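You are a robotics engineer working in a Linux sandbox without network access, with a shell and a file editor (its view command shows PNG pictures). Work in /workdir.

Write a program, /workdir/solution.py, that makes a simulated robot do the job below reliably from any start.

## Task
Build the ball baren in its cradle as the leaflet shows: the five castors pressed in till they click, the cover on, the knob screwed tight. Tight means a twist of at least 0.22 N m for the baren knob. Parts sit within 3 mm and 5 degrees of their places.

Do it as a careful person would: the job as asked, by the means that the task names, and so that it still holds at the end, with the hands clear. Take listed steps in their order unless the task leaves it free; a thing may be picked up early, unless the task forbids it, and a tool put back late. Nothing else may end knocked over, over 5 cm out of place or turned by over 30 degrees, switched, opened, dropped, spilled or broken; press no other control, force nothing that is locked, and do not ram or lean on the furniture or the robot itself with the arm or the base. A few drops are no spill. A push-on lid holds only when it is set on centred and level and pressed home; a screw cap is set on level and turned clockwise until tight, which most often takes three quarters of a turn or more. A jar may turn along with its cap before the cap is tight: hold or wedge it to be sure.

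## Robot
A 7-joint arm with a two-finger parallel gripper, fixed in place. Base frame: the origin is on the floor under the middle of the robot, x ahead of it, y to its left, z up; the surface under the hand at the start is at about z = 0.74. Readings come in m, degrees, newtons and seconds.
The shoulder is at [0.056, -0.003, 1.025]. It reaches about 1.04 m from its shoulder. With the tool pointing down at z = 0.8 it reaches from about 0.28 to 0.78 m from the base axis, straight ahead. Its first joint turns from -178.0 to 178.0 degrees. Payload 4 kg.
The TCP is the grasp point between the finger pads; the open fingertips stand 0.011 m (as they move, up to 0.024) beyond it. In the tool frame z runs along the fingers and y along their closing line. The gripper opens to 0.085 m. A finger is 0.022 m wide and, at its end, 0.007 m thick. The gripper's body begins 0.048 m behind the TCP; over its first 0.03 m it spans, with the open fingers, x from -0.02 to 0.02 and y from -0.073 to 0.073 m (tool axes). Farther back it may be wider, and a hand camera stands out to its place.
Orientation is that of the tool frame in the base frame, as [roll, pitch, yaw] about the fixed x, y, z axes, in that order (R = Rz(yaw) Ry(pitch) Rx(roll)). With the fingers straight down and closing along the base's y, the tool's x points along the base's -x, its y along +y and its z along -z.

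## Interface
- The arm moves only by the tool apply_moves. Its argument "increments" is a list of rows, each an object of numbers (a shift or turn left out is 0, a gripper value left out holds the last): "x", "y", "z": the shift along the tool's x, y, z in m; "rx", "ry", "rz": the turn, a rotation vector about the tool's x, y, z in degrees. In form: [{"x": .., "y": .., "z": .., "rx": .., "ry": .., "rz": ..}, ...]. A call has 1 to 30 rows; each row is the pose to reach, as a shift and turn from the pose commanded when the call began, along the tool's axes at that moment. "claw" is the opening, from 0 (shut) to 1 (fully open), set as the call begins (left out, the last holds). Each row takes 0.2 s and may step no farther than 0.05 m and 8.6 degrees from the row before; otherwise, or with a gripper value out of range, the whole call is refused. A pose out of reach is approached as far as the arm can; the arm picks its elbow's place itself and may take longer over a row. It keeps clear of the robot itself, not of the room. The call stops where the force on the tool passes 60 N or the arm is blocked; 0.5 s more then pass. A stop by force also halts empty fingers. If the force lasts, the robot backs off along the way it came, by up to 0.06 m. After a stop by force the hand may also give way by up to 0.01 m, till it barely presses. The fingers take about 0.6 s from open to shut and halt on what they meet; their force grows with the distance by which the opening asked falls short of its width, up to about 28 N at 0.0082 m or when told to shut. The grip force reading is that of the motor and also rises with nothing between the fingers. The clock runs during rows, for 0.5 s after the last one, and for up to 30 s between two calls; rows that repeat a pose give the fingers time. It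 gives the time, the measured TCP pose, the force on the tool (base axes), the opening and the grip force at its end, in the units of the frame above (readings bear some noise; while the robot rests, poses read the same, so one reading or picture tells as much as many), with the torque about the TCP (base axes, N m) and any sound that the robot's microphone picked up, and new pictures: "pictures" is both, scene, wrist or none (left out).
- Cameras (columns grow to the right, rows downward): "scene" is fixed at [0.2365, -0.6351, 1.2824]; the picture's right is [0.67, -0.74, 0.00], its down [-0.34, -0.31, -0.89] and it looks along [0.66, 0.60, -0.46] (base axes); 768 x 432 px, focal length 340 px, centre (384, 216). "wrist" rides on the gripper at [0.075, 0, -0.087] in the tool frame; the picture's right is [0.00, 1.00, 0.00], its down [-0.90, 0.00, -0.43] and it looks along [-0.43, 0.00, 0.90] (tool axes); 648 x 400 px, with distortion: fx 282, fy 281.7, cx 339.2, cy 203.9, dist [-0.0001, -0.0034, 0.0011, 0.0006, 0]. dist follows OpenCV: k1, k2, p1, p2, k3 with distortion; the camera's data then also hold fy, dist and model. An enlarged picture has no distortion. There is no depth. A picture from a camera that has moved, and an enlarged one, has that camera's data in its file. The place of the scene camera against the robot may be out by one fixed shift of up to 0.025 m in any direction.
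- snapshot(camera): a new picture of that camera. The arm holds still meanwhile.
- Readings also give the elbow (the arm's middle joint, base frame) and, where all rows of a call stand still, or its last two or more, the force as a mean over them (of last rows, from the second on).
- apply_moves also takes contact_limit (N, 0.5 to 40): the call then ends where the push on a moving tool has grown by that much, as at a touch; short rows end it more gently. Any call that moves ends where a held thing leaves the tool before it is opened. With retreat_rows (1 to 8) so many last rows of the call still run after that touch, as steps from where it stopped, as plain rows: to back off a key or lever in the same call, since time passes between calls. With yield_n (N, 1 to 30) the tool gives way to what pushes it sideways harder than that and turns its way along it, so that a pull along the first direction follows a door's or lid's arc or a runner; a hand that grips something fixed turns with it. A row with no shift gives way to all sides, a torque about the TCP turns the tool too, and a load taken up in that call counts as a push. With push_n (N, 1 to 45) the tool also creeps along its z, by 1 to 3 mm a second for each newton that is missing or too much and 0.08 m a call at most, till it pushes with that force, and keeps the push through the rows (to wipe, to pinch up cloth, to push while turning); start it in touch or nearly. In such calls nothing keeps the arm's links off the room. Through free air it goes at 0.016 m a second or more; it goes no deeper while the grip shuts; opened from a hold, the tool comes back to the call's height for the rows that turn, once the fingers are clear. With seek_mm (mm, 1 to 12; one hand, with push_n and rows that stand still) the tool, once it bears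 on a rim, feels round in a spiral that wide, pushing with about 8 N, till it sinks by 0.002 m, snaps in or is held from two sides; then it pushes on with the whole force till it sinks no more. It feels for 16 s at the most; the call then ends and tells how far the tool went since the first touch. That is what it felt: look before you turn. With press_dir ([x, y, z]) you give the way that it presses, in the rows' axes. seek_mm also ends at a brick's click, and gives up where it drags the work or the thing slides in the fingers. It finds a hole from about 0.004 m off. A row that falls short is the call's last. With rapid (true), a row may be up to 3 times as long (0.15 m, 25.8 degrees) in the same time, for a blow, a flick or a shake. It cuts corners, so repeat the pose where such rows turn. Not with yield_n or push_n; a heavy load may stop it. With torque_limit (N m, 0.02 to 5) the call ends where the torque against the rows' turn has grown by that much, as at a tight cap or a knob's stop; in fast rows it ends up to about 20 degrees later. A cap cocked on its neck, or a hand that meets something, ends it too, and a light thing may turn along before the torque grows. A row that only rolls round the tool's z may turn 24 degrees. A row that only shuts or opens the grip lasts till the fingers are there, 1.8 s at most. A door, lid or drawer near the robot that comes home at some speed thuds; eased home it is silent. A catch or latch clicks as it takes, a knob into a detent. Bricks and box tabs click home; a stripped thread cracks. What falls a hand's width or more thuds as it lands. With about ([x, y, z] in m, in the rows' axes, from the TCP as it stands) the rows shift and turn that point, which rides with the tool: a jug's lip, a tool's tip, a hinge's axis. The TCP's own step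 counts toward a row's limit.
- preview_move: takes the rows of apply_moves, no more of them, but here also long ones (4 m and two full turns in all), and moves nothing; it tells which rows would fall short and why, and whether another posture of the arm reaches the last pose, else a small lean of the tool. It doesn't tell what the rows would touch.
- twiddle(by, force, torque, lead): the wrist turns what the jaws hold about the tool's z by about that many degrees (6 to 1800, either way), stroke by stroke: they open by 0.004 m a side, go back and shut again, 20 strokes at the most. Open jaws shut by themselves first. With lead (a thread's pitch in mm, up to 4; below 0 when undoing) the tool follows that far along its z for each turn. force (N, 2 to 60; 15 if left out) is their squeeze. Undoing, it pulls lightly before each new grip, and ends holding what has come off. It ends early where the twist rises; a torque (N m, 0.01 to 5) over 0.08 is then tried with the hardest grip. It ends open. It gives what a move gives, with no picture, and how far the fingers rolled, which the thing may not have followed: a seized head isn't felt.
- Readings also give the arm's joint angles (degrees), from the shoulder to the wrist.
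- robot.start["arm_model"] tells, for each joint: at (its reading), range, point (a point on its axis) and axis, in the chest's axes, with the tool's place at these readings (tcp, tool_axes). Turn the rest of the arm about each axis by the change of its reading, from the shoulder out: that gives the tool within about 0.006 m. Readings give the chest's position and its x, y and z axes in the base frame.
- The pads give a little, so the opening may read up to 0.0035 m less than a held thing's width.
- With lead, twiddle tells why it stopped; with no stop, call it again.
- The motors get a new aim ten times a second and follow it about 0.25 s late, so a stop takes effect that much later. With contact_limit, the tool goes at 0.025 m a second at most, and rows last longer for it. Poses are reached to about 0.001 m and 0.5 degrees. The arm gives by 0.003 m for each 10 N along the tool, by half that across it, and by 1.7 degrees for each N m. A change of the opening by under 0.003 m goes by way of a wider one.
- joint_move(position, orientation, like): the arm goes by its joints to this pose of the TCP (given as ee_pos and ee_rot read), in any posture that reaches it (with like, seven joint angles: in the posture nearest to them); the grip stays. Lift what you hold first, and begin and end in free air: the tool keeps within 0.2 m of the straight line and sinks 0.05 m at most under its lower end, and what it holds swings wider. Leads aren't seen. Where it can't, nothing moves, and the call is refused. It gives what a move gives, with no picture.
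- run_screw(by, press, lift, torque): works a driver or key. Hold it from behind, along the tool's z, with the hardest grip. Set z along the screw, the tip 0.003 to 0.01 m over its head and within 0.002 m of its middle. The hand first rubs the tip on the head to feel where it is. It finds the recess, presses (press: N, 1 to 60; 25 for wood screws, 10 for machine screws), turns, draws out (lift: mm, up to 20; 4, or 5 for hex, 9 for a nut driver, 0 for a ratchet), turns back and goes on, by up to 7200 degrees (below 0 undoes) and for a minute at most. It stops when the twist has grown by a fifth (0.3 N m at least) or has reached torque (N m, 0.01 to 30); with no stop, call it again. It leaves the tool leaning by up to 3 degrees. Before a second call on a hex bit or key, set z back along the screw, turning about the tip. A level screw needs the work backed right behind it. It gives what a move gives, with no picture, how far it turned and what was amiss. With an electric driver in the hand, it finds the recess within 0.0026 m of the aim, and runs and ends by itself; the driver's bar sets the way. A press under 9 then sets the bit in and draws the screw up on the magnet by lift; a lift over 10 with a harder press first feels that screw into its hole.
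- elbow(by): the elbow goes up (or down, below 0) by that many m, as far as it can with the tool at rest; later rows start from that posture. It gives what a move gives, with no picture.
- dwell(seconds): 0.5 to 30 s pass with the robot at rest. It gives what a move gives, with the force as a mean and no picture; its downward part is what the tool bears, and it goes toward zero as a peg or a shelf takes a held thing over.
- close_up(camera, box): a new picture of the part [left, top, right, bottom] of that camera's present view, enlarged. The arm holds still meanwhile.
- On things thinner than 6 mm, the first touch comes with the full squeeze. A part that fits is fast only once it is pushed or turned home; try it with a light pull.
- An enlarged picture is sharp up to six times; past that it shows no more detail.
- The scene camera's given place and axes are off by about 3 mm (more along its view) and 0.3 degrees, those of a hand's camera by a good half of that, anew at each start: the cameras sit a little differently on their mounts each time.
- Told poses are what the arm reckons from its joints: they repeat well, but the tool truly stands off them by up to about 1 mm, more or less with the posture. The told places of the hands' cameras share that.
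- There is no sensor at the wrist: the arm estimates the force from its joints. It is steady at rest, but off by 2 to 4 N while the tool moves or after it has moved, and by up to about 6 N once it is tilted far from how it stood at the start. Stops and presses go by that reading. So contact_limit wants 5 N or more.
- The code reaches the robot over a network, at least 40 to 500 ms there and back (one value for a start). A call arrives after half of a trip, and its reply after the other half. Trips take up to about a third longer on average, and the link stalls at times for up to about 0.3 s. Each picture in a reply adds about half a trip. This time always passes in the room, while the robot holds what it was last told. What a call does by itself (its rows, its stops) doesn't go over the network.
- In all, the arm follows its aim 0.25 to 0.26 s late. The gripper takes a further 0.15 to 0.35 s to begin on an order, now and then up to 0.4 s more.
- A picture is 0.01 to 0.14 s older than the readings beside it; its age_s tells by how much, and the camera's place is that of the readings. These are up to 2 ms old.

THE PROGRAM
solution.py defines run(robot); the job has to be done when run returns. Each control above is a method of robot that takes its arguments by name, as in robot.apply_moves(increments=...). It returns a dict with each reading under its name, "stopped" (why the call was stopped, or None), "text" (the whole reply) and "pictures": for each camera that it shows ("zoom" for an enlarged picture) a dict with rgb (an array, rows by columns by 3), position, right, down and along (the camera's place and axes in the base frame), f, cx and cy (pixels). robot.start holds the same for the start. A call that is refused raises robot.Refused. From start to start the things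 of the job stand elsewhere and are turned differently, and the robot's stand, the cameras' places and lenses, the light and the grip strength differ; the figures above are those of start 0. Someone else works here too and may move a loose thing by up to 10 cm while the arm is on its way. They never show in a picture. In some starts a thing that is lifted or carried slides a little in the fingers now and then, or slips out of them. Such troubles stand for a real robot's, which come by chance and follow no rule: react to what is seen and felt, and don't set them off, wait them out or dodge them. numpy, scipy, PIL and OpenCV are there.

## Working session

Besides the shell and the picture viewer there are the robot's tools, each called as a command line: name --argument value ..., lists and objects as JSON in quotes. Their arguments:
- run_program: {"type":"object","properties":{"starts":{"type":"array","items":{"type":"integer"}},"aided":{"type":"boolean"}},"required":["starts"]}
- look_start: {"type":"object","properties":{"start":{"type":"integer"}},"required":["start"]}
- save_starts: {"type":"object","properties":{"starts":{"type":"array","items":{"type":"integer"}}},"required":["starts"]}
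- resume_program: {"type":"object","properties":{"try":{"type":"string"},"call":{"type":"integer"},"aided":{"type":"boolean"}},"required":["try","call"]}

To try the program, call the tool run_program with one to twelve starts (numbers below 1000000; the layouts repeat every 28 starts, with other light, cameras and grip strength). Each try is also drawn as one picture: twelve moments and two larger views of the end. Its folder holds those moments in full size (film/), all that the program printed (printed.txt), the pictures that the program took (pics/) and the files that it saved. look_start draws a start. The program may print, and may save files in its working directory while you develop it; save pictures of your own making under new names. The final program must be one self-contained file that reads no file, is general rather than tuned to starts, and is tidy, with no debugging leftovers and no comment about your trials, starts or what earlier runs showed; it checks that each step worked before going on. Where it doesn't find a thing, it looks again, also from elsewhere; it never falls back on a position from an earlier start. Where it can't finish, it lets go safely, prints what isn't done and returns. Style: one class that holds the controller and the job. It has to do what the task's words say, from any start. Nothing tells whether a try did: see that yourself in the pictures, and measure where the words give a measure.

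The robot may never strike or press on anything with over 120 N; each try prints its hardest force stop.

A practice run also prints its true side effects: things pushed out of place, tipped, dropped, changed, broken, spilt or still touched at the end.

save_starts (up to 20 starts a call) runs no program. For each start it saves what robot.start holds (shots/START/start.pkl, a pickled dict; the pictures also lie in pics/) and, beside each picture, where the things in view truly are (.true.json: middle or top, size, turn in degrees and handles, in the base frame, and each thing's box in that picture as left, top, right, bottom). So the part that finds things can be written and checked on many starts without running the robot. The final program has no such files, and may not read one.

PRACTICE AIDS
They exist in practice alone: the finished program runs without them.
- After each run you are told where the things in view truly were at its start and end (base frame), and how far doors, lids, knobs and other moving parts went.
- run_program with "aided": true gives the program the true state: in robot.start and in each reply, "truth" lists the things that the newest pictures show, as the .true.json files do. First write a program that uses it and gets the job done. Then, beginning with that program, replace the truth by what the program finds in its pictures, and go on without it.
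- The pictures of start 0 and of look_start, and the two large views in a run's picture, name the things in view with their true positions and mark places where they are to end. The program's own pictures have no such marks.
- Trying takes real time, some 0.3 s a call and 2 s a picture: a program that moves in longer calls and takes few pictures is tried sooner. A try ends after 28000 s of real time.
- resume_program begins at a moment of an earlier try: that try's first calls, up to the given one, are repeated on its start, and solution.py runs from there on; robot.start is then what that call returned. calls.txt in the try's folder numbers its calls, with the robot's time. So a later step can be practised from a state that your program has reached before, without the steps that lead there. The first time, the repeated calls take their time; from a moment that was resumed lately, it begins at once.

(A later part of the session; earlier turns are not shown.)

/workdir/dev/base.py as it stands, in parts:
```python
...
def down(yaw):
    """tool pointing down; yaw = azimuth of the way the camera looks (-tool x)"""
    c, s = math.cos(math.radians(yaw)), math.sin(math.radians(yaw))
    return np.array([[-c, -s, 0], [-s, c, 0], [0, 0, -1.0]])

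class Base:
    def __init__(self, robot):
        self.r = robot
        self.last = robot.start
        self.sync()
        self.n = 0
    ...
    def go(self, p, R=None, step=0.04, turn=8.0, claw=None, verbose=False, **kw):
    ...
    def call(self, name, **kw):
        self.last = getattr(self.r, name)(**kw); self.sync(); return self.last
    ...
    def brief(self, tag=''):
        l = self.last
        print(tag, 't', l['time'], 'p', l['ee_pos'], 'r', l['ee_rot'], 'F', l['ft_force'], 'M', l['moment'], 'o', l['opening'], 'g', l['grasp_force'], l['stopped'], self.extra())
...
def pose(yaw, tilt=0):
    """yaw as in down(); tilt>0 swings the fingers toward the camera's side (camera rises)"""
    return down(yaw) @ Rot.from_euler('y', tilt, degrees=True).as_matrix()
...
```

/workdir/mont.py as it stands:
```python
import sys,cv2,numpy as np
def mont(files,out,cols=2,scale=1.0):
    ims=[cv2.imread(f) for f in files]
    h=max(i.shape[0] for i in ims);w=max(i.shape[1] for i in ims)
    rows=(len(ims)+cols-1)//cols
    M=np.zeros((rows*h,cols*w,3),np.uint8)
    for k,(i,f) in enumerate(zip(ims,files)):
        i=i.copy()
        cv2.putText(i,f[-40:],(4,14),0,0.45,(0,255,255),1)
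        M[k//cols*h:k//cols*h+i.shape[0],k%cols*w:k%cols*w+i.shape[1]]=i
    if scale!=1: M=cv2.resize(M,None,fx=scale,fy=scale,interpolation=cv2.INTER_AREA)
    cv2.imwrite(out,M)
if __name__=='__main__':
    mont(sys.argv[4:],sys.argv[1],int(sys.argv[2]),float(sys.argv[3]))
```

```bash
cd /workdir; D=$(ls -d runs/* | tail -1); cut -c1-260 $D/printed.txt | sed 's/ r \[[^]]*\]//' | head -62;  python3 mont.py v/a.png 4 0.7 $D/pics/*zoom.png
```

```text
at t 13.0 p [0.4576, -0.0962, 0.782] F [-0.4, -0.9, -0.7] M [-0.01, 0.01, 0.04] o 0.0424 g 0.1 None 
shut t 14.6 p [0.4575, -0.0962, 0.7819] F [-0.6, -0.9, -0.4] M [-0.02, 0.05, 0.04] o 0.024 g 27.9 None mean force: [-0.56, -0.85, -0.73]
lift t 15.6 p [0.4573, -0.0956, 0.8609] F [0.6, -0.5, -1.8] M [0.16, 0.09, 0.13] o 0.024 g 27.7 None 
over t 18.9 p [0.6335, -0.1008, 0.8121] F [-0.3, 0.8, 1.0] M [-0.09, 0.04, -0.04] o 0.024 g 28.1 None 
 step t 20.1 p [0.6332, -0.101, 0.8098] F [1.0, 0.7, 0.0] M [-0.21, 0.18, 0.13] o 0.024 g 27.9 None mean force: [0.74, 0.46, 0.25]
 step t 21.3 p [0.6333, -0.101, 0.8078] F [0.2, 0.6, 1.0] M [-0.14, 0.09, 0.11] o 0.024 g 27.8 None mean force: [0.72, 0.42, 0.7]
 step t 22.4 p [0.6332, -0.1009, 0.8064] F [0.4, 0.8, 1.8] M [-0.18, 0.1, 0.16] o 0.024 g 28.0 None mean force: [0.42, 0.27, 1.61]
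 step t 23.6 p [0.6332, -0.1009, 0.8041] F [0.3, -1.0, 1.3] M [0.09, 0.24, 0.21] o 0.024 g 27.6 None mean force: [0.03, -0.73, 1.21]
 step t 24.7 p [0.6336, -0.1006, 0.8027] F [0.3, 1.2, 2.5] M [-0.11, 0.27, 0.17] o 0.024 g 28.0 None mean force: [0.09, 0.78, 2.59]
 step t 25.9 p [0.6336, -0.1008, 0.8003] F [-0.4, -0.4, 0.7] M [0.06, 0.08, -0.03] o 0.024 g 27.8 None mean force: [0.03, 0.09, 1.23]
 step t 27.0 p [0.6335, -0.1008, 0.7979] F [0.7, -0.8, 1.8] M [0.1, 0.08, 0.03] o 0.024 g 27.9 None mean force: [0.59, -0.75, 1.36]
 step t 28.2 p [0.6333, -0.1008, 0.7958] F [0.4, 0.9, 1.6] M [-0.17, 0.1, 0.08] o 0.024 g 27.5 None mean force: [0.27, 0.53, 1.94]
 step t 29.4 p [0.6334, -0.1009, 0.7945] F [-0.6, -0.1, 1.1] M [0.0, -0.02, 0.08] o 0.024 g 27.5 None mean force: [-0.41, 0.26, 1.12]
 step t 30.6 p [0.6336, -0.1008, 0.7929] F [0.4, 0.2, 3.0] M [-0.07, 0.06, -0.02] o 0.024 g 27.9 None mean force: [0.18, 0.02, 2.77]
 step t 31.7 p [0.6337, -0.1005, 0.792] F [-0.6, 0.9, 5.3] M [-0.17, 0.06, 0.0] o 0.024 g 27.8 None mean force: [-0.41, 0.77, 5.54] | heard: snap
 step t 32.9 p [0.6337, -0.1005, 0.792] F [-0.7, 1.4, 8.2] M [-0.16, 0.09, -0.03] o 0.024 g 27.9 None mean force: [-0.45, 1.37, 8.04]
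 step t 34.0 p [0.6337, -0.1006, 0.792] F [-2.0, 1.9, 11.8] M [-0.19, 0.14, -0.01] o 0.024 g 28.0 None mean force: [-1.67, 1.73, 11.23]
 step t 35.2 p [0.6337, -0.1006, 0.792] F [-2.5, 1.4, 13.3] M [-0.09, 0.16, -0.01] o 0.024 g 28.2 None mean force: [-2.57, 1.58, 13.31]
open t 36.8 p [0.6334, -0.1004, 0.792] F [0.9, -0.7, 0.6] M [0.09, 0.16, 0.15] o 0.0328 g 0.0 None mean force: [0.3, -0.58, 0.96]
at t 43.0 p [0.4076, -0.0793, 0.7822] F [1.1, 1.2, 1.2] M [-0.27, 0.09, 0.2] o 0.0428 g 0.0 None 
shut t 44.6 p [0.4073, -0.0791, 0.7821] F [1.0, -0.4, -0.1] M [0.04, 0.06, 0.16] o 0.0236 g 28.2 None mean force: [1.12, -0.11, 0.16]
lift t 45.6 p [0.4086, -0.0786, 0.8597] F [0.7, -0.1, -1.9] M [-0.02, 0.16, 0.03] o 0.0236 g 27.6 None 
over t 49.7 p [0.6069, -0.0643, 0.8122] F [0.6, 0.2, 0.3] M [0.04, 0.18, 0.16] o 0.0 g 20.0 None 
push t 52.4 p [0.6069, -0.064, 0.79] F [-4.5, 0.2, 17.9] M [-0.01, 0.33, 0.11] o 0.0 g 18.2 None 
open t 54.2 p [0.6071, -0.0645, 0.7899] F [-0.4, -0.8, 1.1] M [0.13, 0.06, 0.32] o 0.032 g 0.0 None mean force: [-0.61, 0.17, 1.64]
at t 62.7 p [0.6895, 0.0452, 0.7817] F [-0.2, -1.4, 0.3] M [0.16, 0.09, 0.19] o 0.0428 g 0.1 None 
shut t 63.9 p [0.6895, 0.0451, 0.7817] F [-0.3, -0.1, 0.5] M [-0.04, 0.04, 0.19] o 0.0 g 22.3 None mean force: [-0.23, -0.38, 0.33]
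lift t 64.8 p [0.689, 0.0448, 0.8604] F [0.3, 0.3, -0.2] M [-0.04, 0.16, 0.24] o 0.0 g 22.8 None 
over t 68.3 p [0.5644, -0.0779, 0.8114] F [1.9, -0.2, 0.1] M [0.02, 0.39, 0.11] o 0.0 g 23.0 None 
touch t 71.6 p [0.5653, -0.0779, 0.7902] F [-0.7, -1.6, 1.2] M [0.12, -0.04, 0.14] o 0.0 g 22.9 stopped in row 14: the force on the tool changed by as much as was asked; the commanded pose now lies on the row's line, as far along as the 
open t 73.0 p [0.5652, -0.0779, 0.7901] F [-0.1, -0.9, 0.5] M [0.05, 0.03, 0.07] o 0.032 g 0.2 None mean force: [-0.53, -1.52, 0.65]
 press t 77.2 p [0.5643, -0.0784, 0.808] F [1.1, 0.6, 1.5] M [-0.18, 0.17, 0.3] o 0.0 g 22.7 None mean force: [0.36, -0.77, 0.92]
 press t 78.3 p [0.5648, -0.0783, 0.8063] F [0.2, -0.3, 0.2] M [-0.04, 0.11, 0.24] o 0.0 g 22.8 None mean force: [0.37, -0.33, 0.36]
 press t 79.5 p [0.5647, -0.0783, 0.8042] F [-0.7, -0.8, 1.5] M [0.1, -0.01, 0.21] o 0.0 g 22.5 None mean force: [-0.54, -0.47, 1.45]
 press t 80.6 p [0.5647, -0.0781, 0.8023] F [0.4, -0.9, 1.2] M [0.1, 0.12, 0.18] o 0.0 g 23.0 None mean force: [0.48, -0.68, 1.23]
 press t 81.8 p [0.565, -0.0783, 0.7999] F [-0.7, -1.3, 1.7] M [0.19, -0.07, 0.11] o 0.0 g 22.4 None mean force: [-0.56, -0.98, 1.43]
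 press t 82.9 p [0.5649, -0.0783, 0.7978] F [0.5, -1.4, 1.0] M [0.25, -0.03, 0.13] o 0.0 g 23.0 None mean force: [0.36, -1.29, 1.08]
 press t 84.1 p [0.5651, -0.0784, 0.7961] F [1.0, -1.3, 1.3] M [0.27, 0.11, 0.13] o 0.0 g 22.1 None mean force: [0.61, -0.86, 1.45]
 press t 85.2 p [0.5649, -0.0782, 0.7939] F [0.3, 0.4, 1.7] M [-0.06, 0.02, 0.17] o 0.0 g 22.4 None mean force: [0.6, -0.03, 1.31]
 press t 86.4 p [0.5652, -0.0783, 0.7921] F [-0.6, -0.1, 1.4] M [-0.04, -0.04, 0.11] o 0.0 g 22.8 None mean force: [-0.55, -0.06, 1.61]
 press t 87.5 p [0.5651, -0.0784, 0.7901] F [0.7, 0.1, 1.6] M [-0.09, 0.2, 0.07] o 0.0 g 23.0 None mean force: [0.7, -0.26, 1.69]
 press t 88.7 p [0.5653, -0.0785, 0.7901] F [-0.3, 0.4, 4.2] M [-0.11, 0.22, 0.06] o 0.0 g 18.4 None mean force: [-0.39, 0.27, 4.29]
 press t 89.8 p [0.5654, -0.0785, 0.7901] F [-2.0, 0.1, 7.8] M [-0.03, 0.23, 0.07] o 0.0 g 18.5 None mean force: [-2.13, 0.18, 7.67]
 press t 91.0 p [0.5654, -0.0785, 0.7901] F [-2.9, 0.4, 11.7] M [-0.03, 0.35, 0.05] o 0.0 g 18.0 None mean force: [-3.02, 0.38, 11.33]
 press t 92.2 p [0.5654, -0.0785, 0.7901] F [-4.1, 0.3, 15.5] M [0.03, 0.39, 0.07] o 0.0 g 18.0 None mean force: [-4.13, 0.45, 15.39]
 press t 93.3 p [0.5654, -0.0785, 0.79] F [-5.3, 0.6, 18.8] M [0.0, 0.44, 0.08] o 0.0 g 18.3 None mean force: [-5.39, 0.7, 18.73]
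 press t 94.5 p [0.5654, -0.0785, 0.79] F [-6.5, 1.0, 22.2] M [-0.02, 0.46, 0.05] o 0.0 g 18.0 None mean force: [-6.6, 0.94, 22.41]
at t 101.3 p [0.6368, 0.1962, 0.7819] F [0.2, 0.9, 0.4] M [-0.21, 0.11, 0.25] o 0.0424 g 0.1 None 
shut t 103.4 p [0.6376, 0.1969, 0.7818] F [0.1, 0.1, -0.5] M [-0.14, 0.06, 0.2] o 0.0236 g 28.2 None mean force: [0.19, 0.25, -0.36]
lift t 104.3 p [0.6359, 0.1963, 0.8612] F [0.4, -0.1, -1.0] M [-0.03, 0.03, 0.21] o 0.0236 g 27.9 None 
over t 109.0 p [0.5654, -0.1228, 0.8124] F [0.5, -0.7, 0.3] M [0.13, 0.17, 0.12] o 0.0236 g 28.0 None 
touch t 112.3 p [0.5651, -0.1224, 0.7918] F [0.6, 1.0, 0.8] M [0.01, 0.02, 0.29] o 0.0236 g 28.1 stopped in row 13: the force on the tool changed by as much as was asked; the commanded pose now lies on the row's line, as far along as the
open t 113.6 p [0.5649, -0.1231, 0.7928] F [-0.7, 0.1, 0.9] M [-0.09, -0.11, 0.19] o 0.0324 g 0.1 None mean force: [0.01, 0.6, 0.76]
 press t 117.6 p [0.5643, -0.1235, 0.8082] F [0.2, -0.8, 1.3] M [0.09, 0.06, 0.07] o 0.0 g 22.9 None mean force: [0.09, -0.79, 1.46]
 press t 118.8 p [0.5643, -0.1234, 0.8062] F [-0.6, -0.1, 0.8] M [-0.04, -0.05, 0.21] o 0.0 g 22.7 None mean force: [0.18, 0.19, 1.17]
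 press t 119.9 p [0.5644, -0.1234, 0.804] F [0.8, -0.5, 1.0] M [-0.03, 0.15, 0.2] o 0.0 g 22.4 None mean force: [0.8, -0.55, 1.33]
 press t 121.1 p [0.5645, -0.1234, 0.802] F [-0.2, 0.0, 1.8] M [-0.1, 0.01, 0.2] o 0.0 g 22.4 None mean force: [-0.14, 0.04, 1.62]
 press t 122.2 p [0.5647, -0.1236, 0.8011] F [-0.7, 0.2, 2.9] M [-0.12, -0.15, 0.17] o 0.0 g 22.7 None mean force: [-0.89, 0.04, 2.67]
 press t 123.4 p [0.5648, -0.1236, 0.8011] F [-2.0, 0.8, 7.1] M [-0.17, -0.06, 0.18] o 0.0 g 17.3 None mean force: [-2.21, 0.58, 7.13]
 press t 124.5 p [0.5648, -0.1236, 0.8011] F [-2.9, 0.4, 10.9] M [-0.07, 0.0, 0.18] o 0.0 g 17.9 None mean force: [-3.01, 0.56, 10.88]
 press t 125.7 p [0.5648, -0.1236, 0.8011] F [-4.1, 0.4, 14.5] M [0.01, 0.01, 0.19] o 0.0 g 18.0 None mean force: [-4.21, 0.34, 14.25]
 press t 126.8 p [0.5648, -0.1236, 0.801] F [-5.3, 0.5, 18.0] M [0.01, 0.04, 0.19] o 0.0 g 18.0 None mean force: [-5.39, 0.51, 17.96]
```

View /workdir/v/a.png

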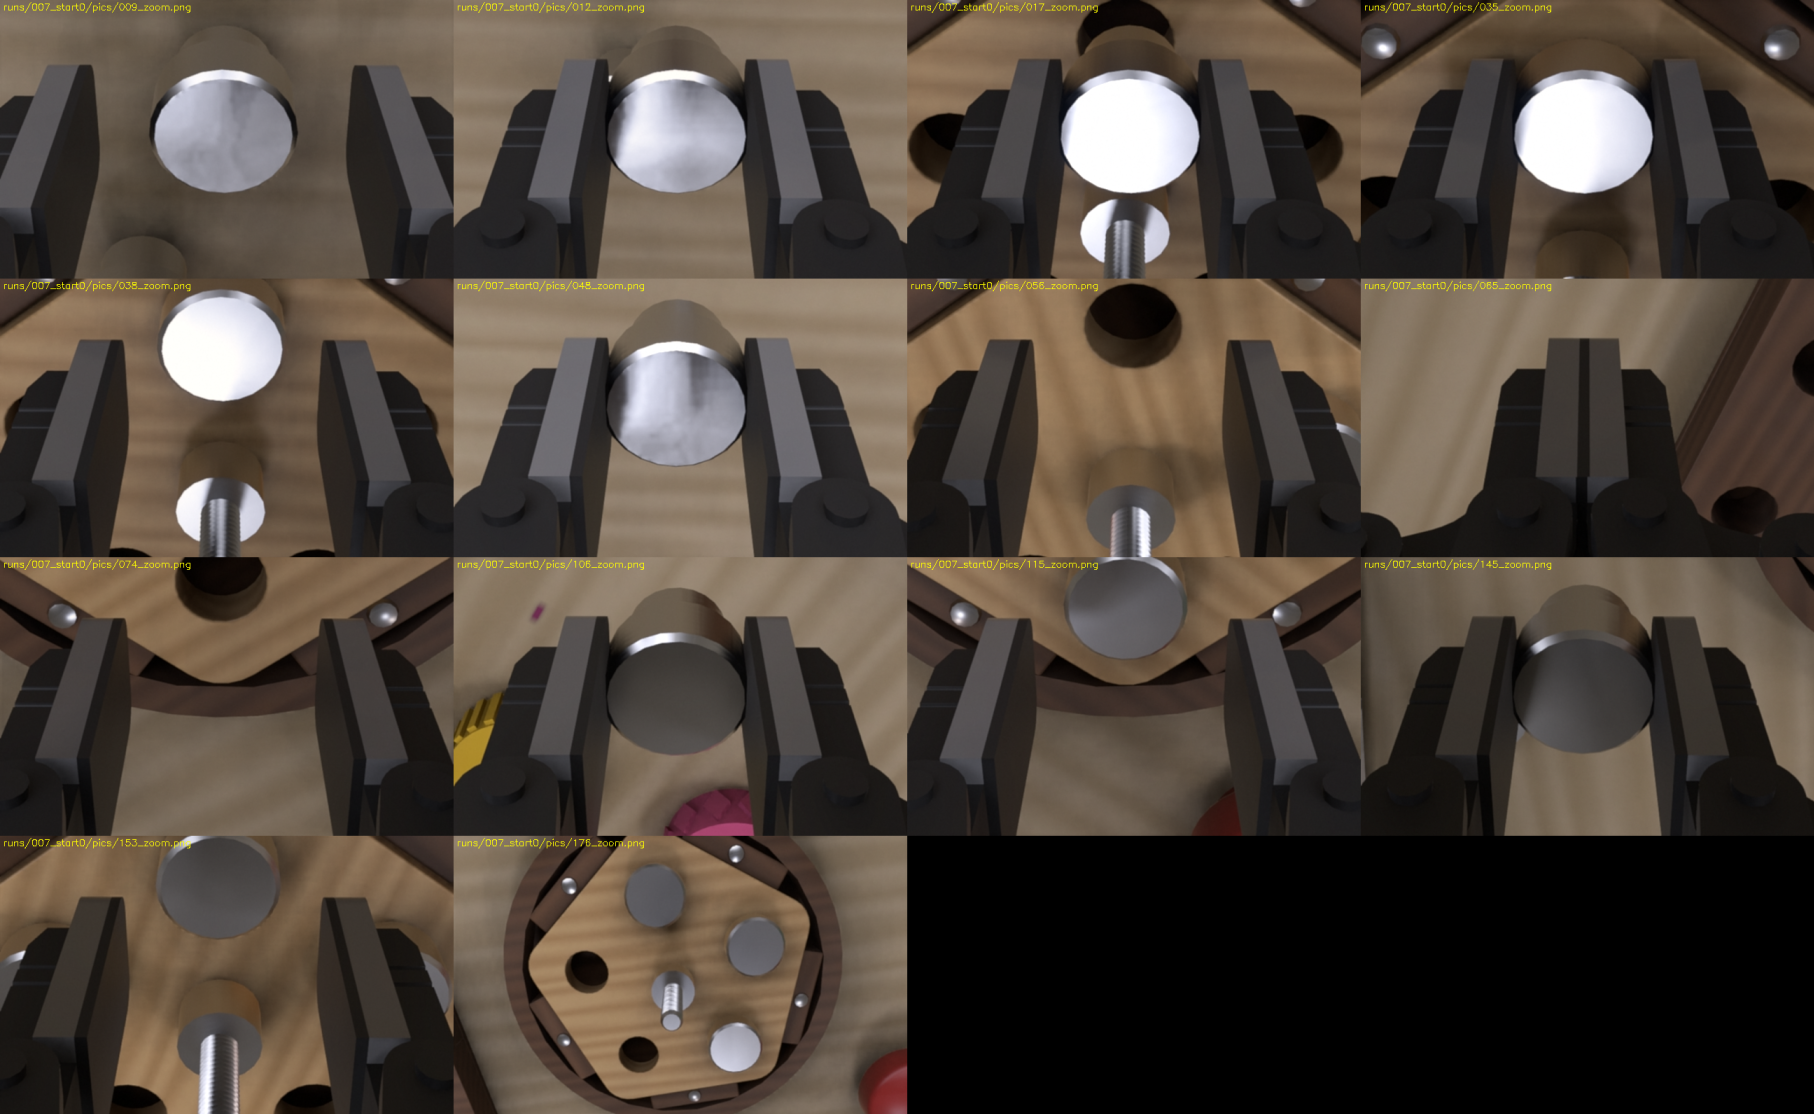

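```bash
cd /workdir && grep -n "heard" runs/007_start0/printed.txt | sed 's/ r \[[^]]*\]//' ; cat > dev/e5.py <<'EOF'
def run(robot):
    b = Base(robot)
    S = np.array([0.5955,-0.1005])
    def hand(): robot.close_up(camera='wrist', box=[177,130,501,330])
    def exact(p,R,**kw):
        b.go(p,R,**kw); b.go(p,R)
    def where(name):
        return [t['centre'][:2] for t in robot.snapshot(camera='scene')['truth'] if t['name']==name][0]
    c=where('baren cover')
    b.go([*c,0.86],down(160),claw=0.7); c=where('baren cover'); b.go([*c,0.86]); hand()
    exact([*c,0.773],down(160)); b.brief('at')
    b.call('apply_moves', increments=[{'z':0}], claw=0); b.brief('shut')
    b.go([*c,0.86]); b.brief('lift'); hand()
    exact([*S,0.855],down(170)); b.brief('over'); hand()
    b.go([*S,0.80], step=0.003, contact_limit=8); b.brief('down'); hand()
    b.call('apply_moves', increments=[{'z':0}]*5, push_n=15); b.brief('push')
    b.call('apply_moves', increments=[{'z':0}], claw=0.6); b.brief('open')
    b.go([*S,0.87],claw=0.8); hand()
    robot.close_up(camera='scene', box=[246, 260, 374, 332])
    c=where('baren knob')
    b.go([*c,0.87],down(160)); c=where('baren knob'); b.go([*c,0.87]); hand()
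    b.go([c[0],c[1]-0.17,0.87],pose(90,50)); b.go([c[0],c[1]-0.12,0.78],pose(90,70)); b.brief('side'); robot.close_up(camera='wrist', box=[258,110,420,210]); b.go([c[0],c[1]-0.17,0.87],pose(90,50));b.go([*c,0.87],down(160))
    exact([*c,0.773],down(160)); b.brief('at')
    b.call('apply_moves', increments=[{'z':0}], claw=0); b.brief('shut')
    b.go([*c,0.86]); b.brief('lift'); hand()
    exact([*S,0.855],down(170)); b.brief('over'); hand()
    robot.close_up(camera='scene', box=[246, 240, 374, 312])
    b.go([*S,0.82], step=0.002, contact_limit=6); b.brief('down'); hand()
    robot.close_up(camera='scene', box=[246, 240, 374, 312])
    for i in range(4):
        b.call('twiddle', by=1800, force=20, torque=0.3, lead=1.25); b.brief('tw'); print(b.last['joint angles'])
        robot.close_up(camera='scene', box=[246, 240, 374, 312])
        if b.last['stopped']: break
    b.go([*S,0.88],claw=1); hand()
EOF
cat dev/base.py dev/e5.py | sed "s/self.last = robot.start/self.last = robot.start if 'ee_pos' in robot.start else robot.dwell(seconds=0.5)/" > solution.py
```

```text
15: step t 31.7 p [0.6337, -0.1005, 0.792] F [-0.6, 0.9, 5.3] M [-0.17, 0.06, 0.0] o 0.024 g 27.8 None mean force: [-0.41, 0.77, 5.54] | heard: snap
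52:touch t 112.3 p [0.5651, -0.1224, 0.7918] F [0.6, 1.0, 0.8] M [0.01, 0.02, 0.29] o 0.0236 g 28.1 stopped in row 13: the force on the tool changed by as much as was asked; the commanded pose now lies on the row's line, as far along as the tool got heard: snap | stopped in row 13: the force on the tool changed by as much as was asked; the commanded pose now lies on the row's line, as far along as the tool got
73:touch t 151.5 p [0.6073, -0.1362, 0.791] F [-0.8, 0.4, 0.5] M [-0.01, 0.01, 0.24] o 0.0236 g 27.7 stopped in row 13: the force on the tool changed by as much as was asked; the commanded pose now lies on the row's line, as far along as the tool got heard: snap | stopped in row 13: the force on the tool changed by as much as was asked; the commanded pose now lies on the row's line, as far along as the tool got
```

resume_program --try "007_start0" --call 149 --aided true

```text
start 0: the program ran to its end; ended at 401 s after 50 calls; force stops 0; side effects: none; picture: runs/008_start0/film.png
truly, at the start (base frame, m): baren cover middle [0.617, -0.32, 0.751], turned 99.0 degrees; ball castor middle [0.689, 0.045, 0.754], turned -115.0 degrees; ball castor middle [0.637, 0.197, 0.754], turned 177.0 degrees; ball castor middle [0.408, -0.079, 0.754], turned 120.0 degrees; ball castor middle [0.709, -0.101, 0.754], turned -26.0 degrees; ball castor middle [0.457, -0.096, 0.754], turned -134.0 degrees; baren knob middle [0.515, -0.207, 0.756], turned 154.0 degrees; orange t-shirt middle [0.425, -0.556, 0.772], its own corners (two of the hem, then the upper outer ends) [[0.457, -0.577, 0.741], [0.457, -0.558, 0.743], [0.409, -0.465, 0.741], [0.489, -0.617, 0.746]], the middle of its top edge [0.314, -0.59, 0.744], 21% lying open
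truly, at the end (base frame, m): baren cover middle [0.595, -0.1, 0.788], turned 109.0 degrees; ball castor middle [0.751, -0.031, 0.754], turned -162.0 degrees; ball castor middle [0.469, -0.072, 0.751], turned 115.0 degrees; baren knob middle [0.595, -0.1, 0.816], turned 142.0 degrees; baren sole middle [0.6, -0.1, 0.784], turned -89.0 degrees; baren leaflet middle [0.905, 0.016, 0.873], turned -105.0 degrees; ribbed ring middle [0.63, 0.305, 0.748], turned -102.0 degrees; diamond pattern ring middle [0.55, 0.305, 0.748], turned -76.0 degrees; folded teal t-shirt middle [0.675, -0.524, 0.771], turned -89.0 degrees; folded teal t-shirt middle [0.685, -0.52, 0.75], turned -91.0 degrees
he force on the tool changed by as much as was asked; the commanded pose now lies on the row's line, as far along as the tool got stopped in row 18: the force on the tool changed by as much as was asked; the commanded pose now lies on the row's line, as far along as the tool got
push t 193.2 p [0.5965, -0.1005, 0.8104] r [180.0, -0.4, -10.3] F [-4.7, -0.8, 13.9] M [0.06, -0.06, 0.13] o 0.034 g 27.9 None mean force: [-4.32, -0.65, 11.84]
open t 194.9 p [0.5964, -0.1004, 0.8105] r [180.0, -0.4, -10.3] F [-0.4, -0.9, 0.2] M [0.08, -0.01, 0.09] o 0.0512 g 0.0 None mean force: [-0.88, -0.65, 0.24]
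side t 202.3 p [0.5152, -0.3291, 0.7862] r [-179.6, -68.6, -90.5] F [-2.1, -6.7, 13.8] M [1.35, -0.18, 0.71] o 0.068 g 0.0 None 
at t 208.2 p [0.5162, -0.2065, 0.7729] r [179.9, 0.1, -20.1] F [-0.5, -0.1, 0.1] M [0.02, -0.03, 0.05] o 0.068 g 0.0 None 
shut t 210.1 p [0.516, -0.2066, 0.7728] r [179.9, 0.1, -20.1] F [-0.4, 0.1, 0.1] M [-0.03, -0.05, 0.08] o 0.0456 g 27.9 None mean force: [-0.41, 0.06, 0.15]
lift t 211.3 p [0.5139, -0.2068, 0.8609] r [179.9, 0.1, -20.0] F [0.4, -0.9, -1.7] M [0.1, 0.14, 0.02] o 0.0456 g 27.2 None 
over t 215.1 p [0.5955, -0.0996, 0.8546] r [-179.8, -0.1, -9.9] F [1.0, -0.7, 0.0] M [0.16, 0.05, 0.07] o 0.0456 g 27.4 None 
down t 218.0 p [0.5958, -0.0998, 0.8397] r [-179.8, -0.1, -9.9] F [0.6, 0.0, 1.4] M [-0.07, 0.1, 0.04] o 0.0456 g 27.7 stopped in row 11: the force on the tool changed by as much as was asked; the commanded pose now lies on the row's line, as far along as the tool got stopped in row 11: the force on the tool changed by as much as was asked; the commanded pose now lies on the row's line, as far along as the tool got
tw t 283.5 p [0.5962, -0.1003, 0.8376] r [-179.4, 0.5, 149.9] F [-1.3, -0.1, 0.2] M [-0.03, -0.22, 0.16] o 0.0676 g 0.0 None mean force: [-0.97, -0.1, -0.08] | fingers rolled: 920.0 | strokes: 6
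[16.1, 50.9, 49.6, 83.7, -40.4, 63.9, -169.5]
tw t 344.8 p [0.595, -0.0997, 0.8361] r [179.7, 0.5, 149.4] F [0.1, 0.3, 0.8] M [-0.18, 0.03, 0.16] o 0.0676 g 0.0 None mean force: [-0.18, 0.05, 0.89] | fingers rolled: 720.0 | strokes: 5
[16.2, 51.1, 50.4, 84.4, -42.1, 64.0, -168.4]
tw t 399.8 p [0.5953, -0.0997, 0.8348] r [-179.5, 0.7, -143.6] F [0.3, -1.8, 0.1] M [0.17, 0.05, 0.1] o 0.068 g 0.0 the twist at the wrist rose to the torque asked for mean force: [0.44, -1.44, 0.25] | fingers rolled: 502.0 | strokes: 5 | stopped: the twist at the wrist rose to the torque asked for
[8.8, 46.5, 34.9, 84.5, -29.7, 57.6, -110.2]
```

```bash
cd /workdir; D=$(ls -d runs/* | tail -1); cut -c1-600 $D/printed.txt | sed 's/ r \[[^]]*\]//' | head -14;  python3 mont.py v/a.png 4 0.62 $D/pics/*zoom.png
```

```text
at t 181.8 p [0.6171, -0.3198, 0.7733] F [0.5, -0.9, 0.7] M [0.05, 0.16, 0.3] o 0.06 g 0.0 None 
shut t 183.7 p [0.6171, -0.3201, 0.773] F [0.1, -0.2, 0.1] M [-0.1, 0.17, 0.26] o 0.034 g 27.8 None mean force: [0.44, -0.15, 0.35]
lift t 184.8 p [0.6164, -0.3195, 0.8594] F [1.8, 0.1, 0.4] M [-0.06, 0.22, 0.12] o 0.034 g 27.7 None 
over t 187.4 p [0.5948, -0.1006, 0.8538] F [1.0, 0.4, 0.2] M [-0.04, 0.12, 0.28] o 0.034 g 28.7 None 
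down t 191.5 p [0.5957, -0.1006, 0.8104] F [-0.7, 0.2, 1.4] M [-0.05, -0.03, 0.18] o 0.034 g 27.7 stopped in row 18: the force on the tool changed by as much as was asked; the commanded pose now lies on the row's line, as far along as the tool got stopped in row 18: the force on the tool changed by as much as was asked; the commanded pose now lies on the row's line, as far along as the tool got
push t 193.2 p [0.5965, -0.1005, 0.8104] F [-4.7, -0.8, 13.9] M [0.06, -0.06, 0.13] o 0.034 g 27.9 None mean force: [-4.32, -0.65, 11.84]
open t 194.9 p [0.5964, -0.1004, 0.8105] F [-0.4, -0.9, 0.2] M [0.08, -0.01, 0.09] o 0.0512 g 0.0 None mean force: [-0.88, -0.65, 0.24]
side t 202.3 p [0.5152, -0.3291, 0.7862] F [-2.1, -6.7, 13.8] M [1.35, -0.18, 0.71] o 0.068 g 0.0 None 
at t 208.2 p [0.5162, -0.2065, 0.7729] F [-0.5, -0.1, 0.1] M [0.02, -0.03, 0.05] o 0.068 g 0.0 None 
shut t 210.1 p [0.516, -0.2066, 0.7728] F [-0.4, 0.1, 0.1] M [-0.03, -0.05, 0.08] o 0.0456 g 27.9 None mean force: [-0.41, 0.06, 0.15]
lift t 211.3 p [0.5139, -0.2068, 0.8609] F [0.4, -0.9, -1.7] M [0.1, 0.14, 0.02] o 0.0456 g 27.2 None 
over t 215.1 p [0.5955, -0.0996, 0.8546] F [1.0, -0.7, 0.0] M [0.16, 0.05, 0.07] o 0.0456 g 27.4 None 
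down t 218.0 p [0.5958, -0.0998, 0.8397] F [0.6, 0.0, 1.4] M [-0.07, 0.1, 0.04] o 0.0456 g 27.7 stopped in row 11: the force on the tool changed by as much as was asked; the commanded pose now lies on the row's line, as far along as the tool got stopped in row 11: the force on the tool changed by as much as was asked; the commanded pose now lies on the row's line, as far along as the tool got
tw t 283.5 p [0.5962, -0.1003, 0.8376] F [-1.3, -0.1, 0.2] M [-0.03, -0.22, 0.16] o 0.0676 g 0.0 None mean force: [-0.97, -0.1, -0.08] | fingers rolled: 920.0 | strokes: 6
```

View /workdir/v/a.png

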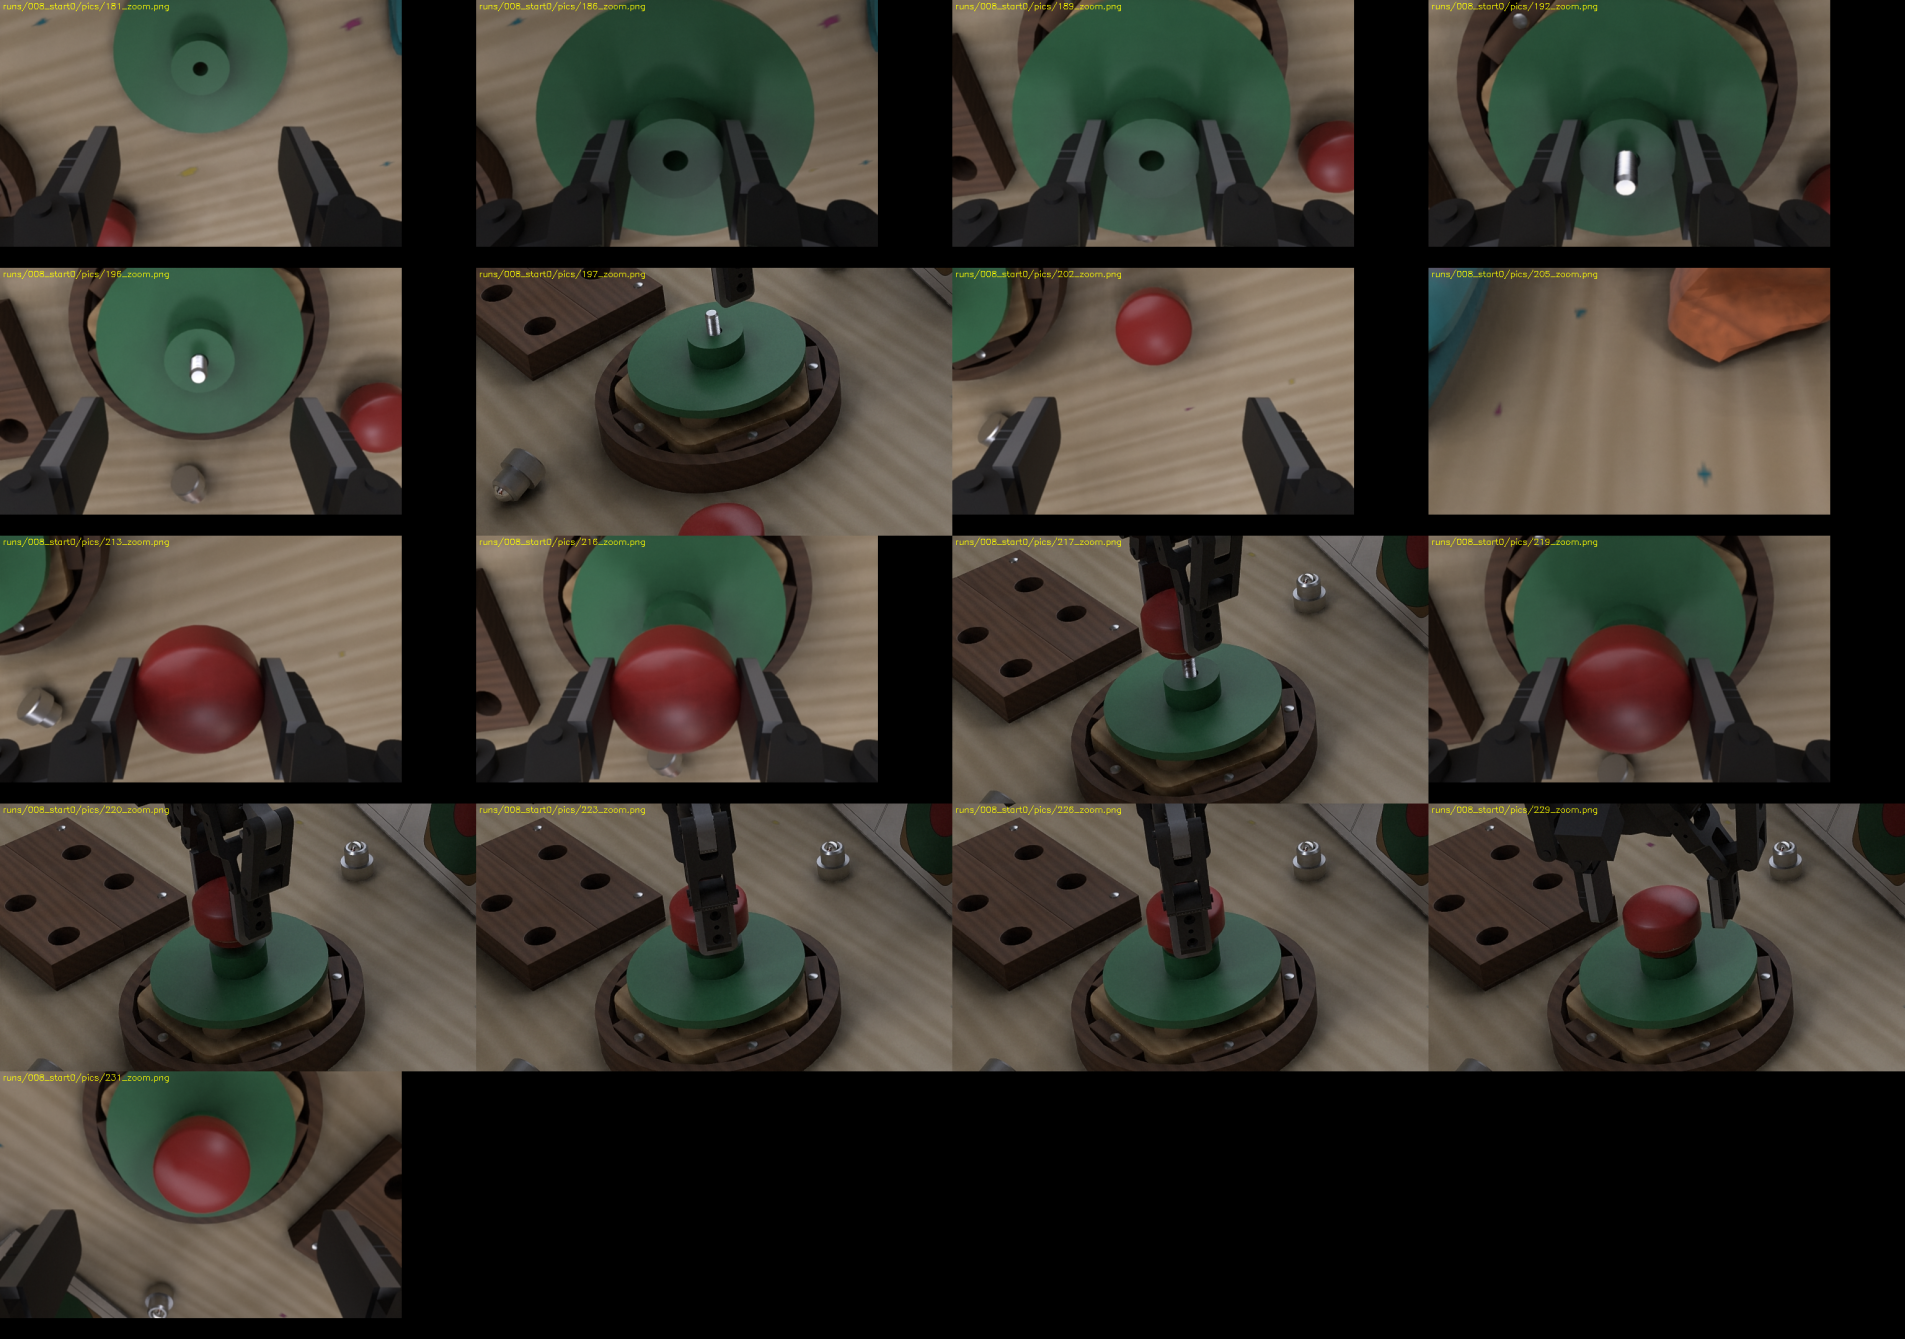

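```bash
cd /workdir && tail -8 runs/008_start0/calls.txt; cat > dev/e6.py <<'EOF'
def run(robot):
    b = Base(robot)
    S = np.array([0.5955,-0.1003])
    b.go([*S,0.8348],down(200)); b.go([*S,0.833],down(200)); b.brief('at'); print(b.last['joint angles'])
    for i in range(5):
        b.call('apply_moves', increments=[{'rz':1.5}]*3); b.brief('free')
    b.call('apply_moves', increments=[{'z':0}], claw=0); b.brief('shut')
    for i in range(30):
        b.call('apply_moves', increments=[{'rz':1.0 if i<10 else 3}]*3); b.brief('turn')
        if 'heard' in b.last['text']: break
    b.call('apply_moves', increments=[{'z':0}], claw=1); b.brief('open')
    b.go([*S,0.88])
EOF
cat dev/base.py dev/e6.py | sed "s/self.last = robot.start/self.last = robot.start if 'ee_pos' in robot.start else robot.dwell(seconds=0.5)/" > solution.py
```

```text
192 283.5 s twiddle
193 283.6 s close_up
194 344.8 s twiddle
195 344.8 s close_up
196 399.8 s twiddle
197 399.8 s close_up
198 400.8 s apply_moves
199 400.8 s close_up
```

resume_program --try "008_start0" --call 196 --aided true

```text
start 0: the program ran to its end; ended at 450 s after 40 calls; force stops 0; side effects: none; picture: runs/009_start0/film.png
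truly, at the start (base frame, m): baren cover middle [0.617, -0.32, 0.751], turned 99.0 degrees; ball castor middle [0.689, 0.045, 0.754], turned -115.0 degrees; ball castor middle [0.637, 0.197, 0.754], turned 177.0 degrees; ball castor middle [0.408, -0.079, 0.754], turned 120.0 degrees; ball castor middle [0.709, -0.101, 0.754], turned -26.0 degrees; ball castor middle [0.457, -0.096, 0.754], turned -134.0 degrees; baren knob middle [0.515, -0.207, 0.756], turned 154.0 degrees; orange t-shirt middle [0.425, -0.556, 0.772], its own corners (two of the hem, then the upper outer ends) [[0.457, -0.577, 0.741], [0.457, -0.558, 0.743], [0.409, -0.465, 0.741], [0.489, -0.617, 0.746]], the middle of its top edge [0.314, -0.59, 0.744], 21% lying open
truly, at the end (base frame, m): baren cover middle [0.595, -0.1, 0.788], turned 107.0 degrees; ball castor middle [0.751, -0.031, 0.754], turned -162.0 degrees; ball castor middle [0.469, -0.072, 0.751], turned 115.0 degrees; baren knob middle [0.595, -0.1, 0.816], turned 136.0 degrees; baren sole middle [0.6, -0.1, 0.784], turned -91.0 degrees; baren leaflet middle [0.905, 0.016, 0.873], turned -105.0 degrees; ribbed ring middle [0.63, 0.305, 0.748], turned -102.0 degrees; diamond pattern ring middle [0.55, 0.305, 0.748], turned -76.0 degrees; folded teal t-shirt middle [0.675, -0.524, 0.771], turned -89.0 degrees; folded teal t-shirt middle [0.685, -0.52, 0.75], turned -91.0 degrees
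.2 p [0.5954, -0.0999, 0.8329] r [-179.9, 0.0, -14.8] F [1.2, -0.4, -0.5] M [0.14, 0.15, 0.41] o 0.046 g 27.4 None mean force: [1.29, -0.2, -0.58]
turn t 432.3 p [0.5952, -0.0998, 0.8329] r [179.8, 0.2, -18.2] F [-0.7, 0.1, -0.8] M [0.08, -0.01, 0.34] o 0.0456 g 27.5 None mean force: [-0.57, -0.32, -0.72]
turn t 433.5 p [0.5953, -0.0998, 0.8329] r [179.9, 0.2, -21.2] F [-0.2, -0.7, 0.1] M [0.04, -0.09, 0.21] o 0.0456 g 28.2 None mean force: [-0.35, -0.41, 0.17]
turn t 434.6 p [0.5953, -0.0998, 0.833] r [-180.0, 0.2, -24.6] F [-0.2, -0.5, 0.0] M [0.11, -0.04, 0.06] o 0.0452 g 26.8 None mean force: [-0.43, -0.67, -0.12]
turn t 435.8 p [0.5954, -0.0998, 0.833] r [-180.0, 0.2, -27.2] F [-0.1, -0.9, 0.2] M [0.18, -0.04, 0.26] o 0.0444 g 26.2 None mean force: [0.19, -0.09, 0.13]
turn t 436.9 p [0.5954, -0.0998, 0.833] r [180.0, 0.2, -29.5] F [-0.5, -1.7, 0.1] M [0.13, -0.11, 0.68] o 0.0448 g 26.4 None mean force: [-0.43, -1.44, 0.26]
turn t 438.1 p [0.5954, -0.0998, 0.833] r [-180.0, 0.1, -32.4] F [0.0, -0.8, -0.4] M [-0.01, -0.01, 0.61] o 0.0452 g 27.2 None mean force: [0.1, -0.89, -0.14]
turn t 439.2 p [0.5954, -0.0999, 0.833] r [-180.0, 0.1, -35.7] F [-0.3, -0.9, 1.2] M [-0.01, 0.05, 0.39] o 0.0456 g 27.9 None mean force: [-0.04, -0.76, 0.99]
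turn t 440.4 p [0.5956, -0.1001, 0.8329] r [-179.9, 0.1, -38.9] F [-0.9, -1.0, 1.0] M [0.0, -0.15, 0.47] o 0.0456 g 27.5 None mean force: [-0.94, -1.03, 0.76]
turn t 441.5 p [0.5957, -0.1002, 0.8329] r [-179.9, 0.1, -42.0] F [-0.8, -0.7, 0.3] M [-0.04, 0.13, 0.41] o 0.046 g 27.8 None mean force: [-0.46, -0.58, 0.42]
turn t 442.7 p [0.5955, -0.0999, 0.8329] r [179.8, 0.2, -45.3] F [0.2, 0.3, -0.4] M [0.05, 0.17, 0.45] o 0.046 g 27.6 None mean force: [-0.16, 0.21, -0.3]
turn t 443.9 p [0.5956, -0.1, 0.833] r [179.9, 0.1, -48.1] F [0.0, -1.2, 1.4] M [0.09, -0.07, 0.25] o 0.046 g 27.8 None mean force: [-0.34, -1.07, 1.15]
turn t 445.0 p [0.5956, -0.1, 0.833] r [179.9, 0.2, -51.2] F [0.2, -0.3, -0.7] M [0.05, 0.01, 0.18] o 0.0456 g 28.0 None mean force: [0.31, -0.38, -0.74]
turn t 446.2 p [0.5956, -0.1001, 0.8331] r [180.0, 0.2, -54.4] F [0.4, -0.6, 0.0] M [-0.06, 0.05, -0.02] o 0.0452 g 27.5 None mean force: [0.65, -0.59, -0.2]
turn t 447.3 p [0.5955, -0.1, 0.8331] r [180.0, 0.2, -57.5] F [0.4, 0.7, 0.4] M [-0.22, 0.13, 0.18] o 0.0448 g 26.3 None mean force: [0.43, 0.35, 0.51]
open t 449.2 p [0.5955, -0.1, 0.8332] r [180.0, 0.2, -57.5] F [0.2, 0.1, 0.5] M [-0.05, 0.1, 0.16] o 0.0852 g 0.1 None mean force: [0.57, 0.15, 0.67]
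```

```bash
cd /workdir; D=$(ls -d runs/* | tail -1); cut -c1-600 $D/printed.txt | sed 's/ p \[[^]]*\]//; s/mean force: \[[^]]*\]//' | head -28
```

```text
at t 405.3 r [179.9, -0.1, 19.9] F [0.9, 0.0, 0.8] M [0.03, 0.16, 0.17] o 0.068 g 0.1 None 
[-14.9, 44.1, -7.1, 82.4, 6.2, 53.7, 26.0]
free t 406.4 r [179.8, 0.1, 18.5] F [0.2, -0.8, 1.1] M [0.08, 0.08, 0.02] o 0.068 g 0.0 None 
free t 407.6 r [179.8, 0.1, 17.0] F [0.2, -0.7, 1.1] M [0.08, 0.09, -0.01] o 0.068 g 0.0 None 
free t 408.7 r [179.8, 0.1, 15.6] F [0.3, -1.2, 0.8] M [0.13, 0.1, 0.03] o 0.068 g 0.1 None 
free t 409.9 r [179.8, 0.1, 14.1] F [0.4, -1.0, 0.0] M [0.1, 0.14, 0.02] o 0.068 g 0.0 None 
free t 411.0 r [179.8, 0.1, 12.3] F [0.4, -0.6, -0.2] M [0.13, 0.09, 0.07] o 0.068 g 0.2 None 
shut t 412.7 r [179.8, 0.1, 12.2] F [-1.1, -0.4, -0.3] M [0.14, -0.09, 0.02] o 0.0452 g 28.1 None 
turn t 413.9 r [179.8, 0.1, 11.4] F [-0.8, -0.6, -1.1] M [0.15, -0.11, 0.07] o 0.0452 g 27.2 None 
turn t 415.0 r [179.9, 0.1, 10.4] F [0.1, -0.6, 0.2] M [0.02, 0.05, 0.15] o 0.0448 g 26.6 None 
turn t 416.1 r [179.9, 0.1, 9.3] F [0.1, -0.1, -0.2] M [0.02, 0.08, 0.01] o 0.0448 g 26.5 None 
turn t 417.3 r [179.9, 0.1, 8.3] F [1.5, 0.2, 0.8] M [0.03, 0.09, -0.03] o 0.0448 g 26.2 None 
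turn t 418.5 r [179.9, 0.1, 7.6] F [0.0, -0.1, 0.6] M [0.0, 0.12, 0.11] o 0.0448 g 25.8 None 
turn t 419.6 r [179.9, 0.1, 6.8] F [-0.5, 0.3, 0.8] M [-0.11, 0.0, 0.29] o 0.0448 g 25.8 None 
turn t 420.8 r [179.9, 0.1, 6.0] F [-0.9, -0.9, 0.0] M [0.06, 0.01, 0.33] o 0.0444 g 26.4 None 
turn t 421.9 r [179.9, 0.1, 5.1] F [-0.2, -0.7, -0.8] M [-0.02, 0.02, 0.42] o 0.0444 g 26.0 None 
turn t 423.1 r [179.9, 0.0, 4.4] F [-0.1, -1.3, 0.6] M [0.17, -0.06, 0.49] o 0.0444 g 26.6 None 
turn t 424.2 r [179.9, 0.0, 3.5] F [-0.6, -1.5, 0.1] M [0.15, -0.18, 0.64] o 0.0448 g 25.6 None 
turn t 425.4 r [179.9, 0.0, 0.3] F [0.7, -0.5, 1.0] M [0.06, 0.0, 0.7] o 0.0448 g 26.8 None 
turn t 426.5 r [-180.0, 0.0, -2.6] F [-0.6, -0.3, 0.0] M [0.06, -0.1, 0.74] o 0.0452 g 28.0 None 
turn t 427.7 r [180.0, 0.0, -5.6] F [0.4, -1.4, 0.2] M [0.18, 0.0, 0.47] o 0.0456 g 28.0 None 
turn t 428.9 r [-180.0, 0.0, -8.9] F [0.3, -0.5, 1.6] M [-0.07, -0.03, 0.53] o 0.046 g 28.1 None 
turn t 430.0 r [180.0, 0.0, -11.9] F [-0.6, -0.4, -0.4] M [0.14, -0.02, 0.49] o 0.046 g 28.3 None 
turn t 431.2 r [-179.9, 0.0, -14.8] F [1.2, -0.4, -0.5] M [0.14, 0.15, 0.41] o 0.046 g 27.4 None 
turn t 432.3 r [179.8, 0.2, -18.2] F [-0.7, 0.1, -0.8] M [0.08, -0.01, 0.34] o 0.0456 g 27.5 None 
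turn t 433.5 r [179.9, 0.2, -21.2] F [-0.2, -0.7, 0.1] M [0.04, -0.09, 0.21] o 0.0456 g 28.2 None 
turn t 434.6 r [-180.0, 0.2, -24.6] F [-0.2, -0.5, 0.0] M [0.11, -0.04, 0.06] o 0.0452 g 26.8 None 
turn t 435.8 r [-180.0, 0.2, -27.2] F [-0.1, -0.9, 0.2] M [0.18, -0.04, 0.26] o 0.0444 g 26.2 None 
```

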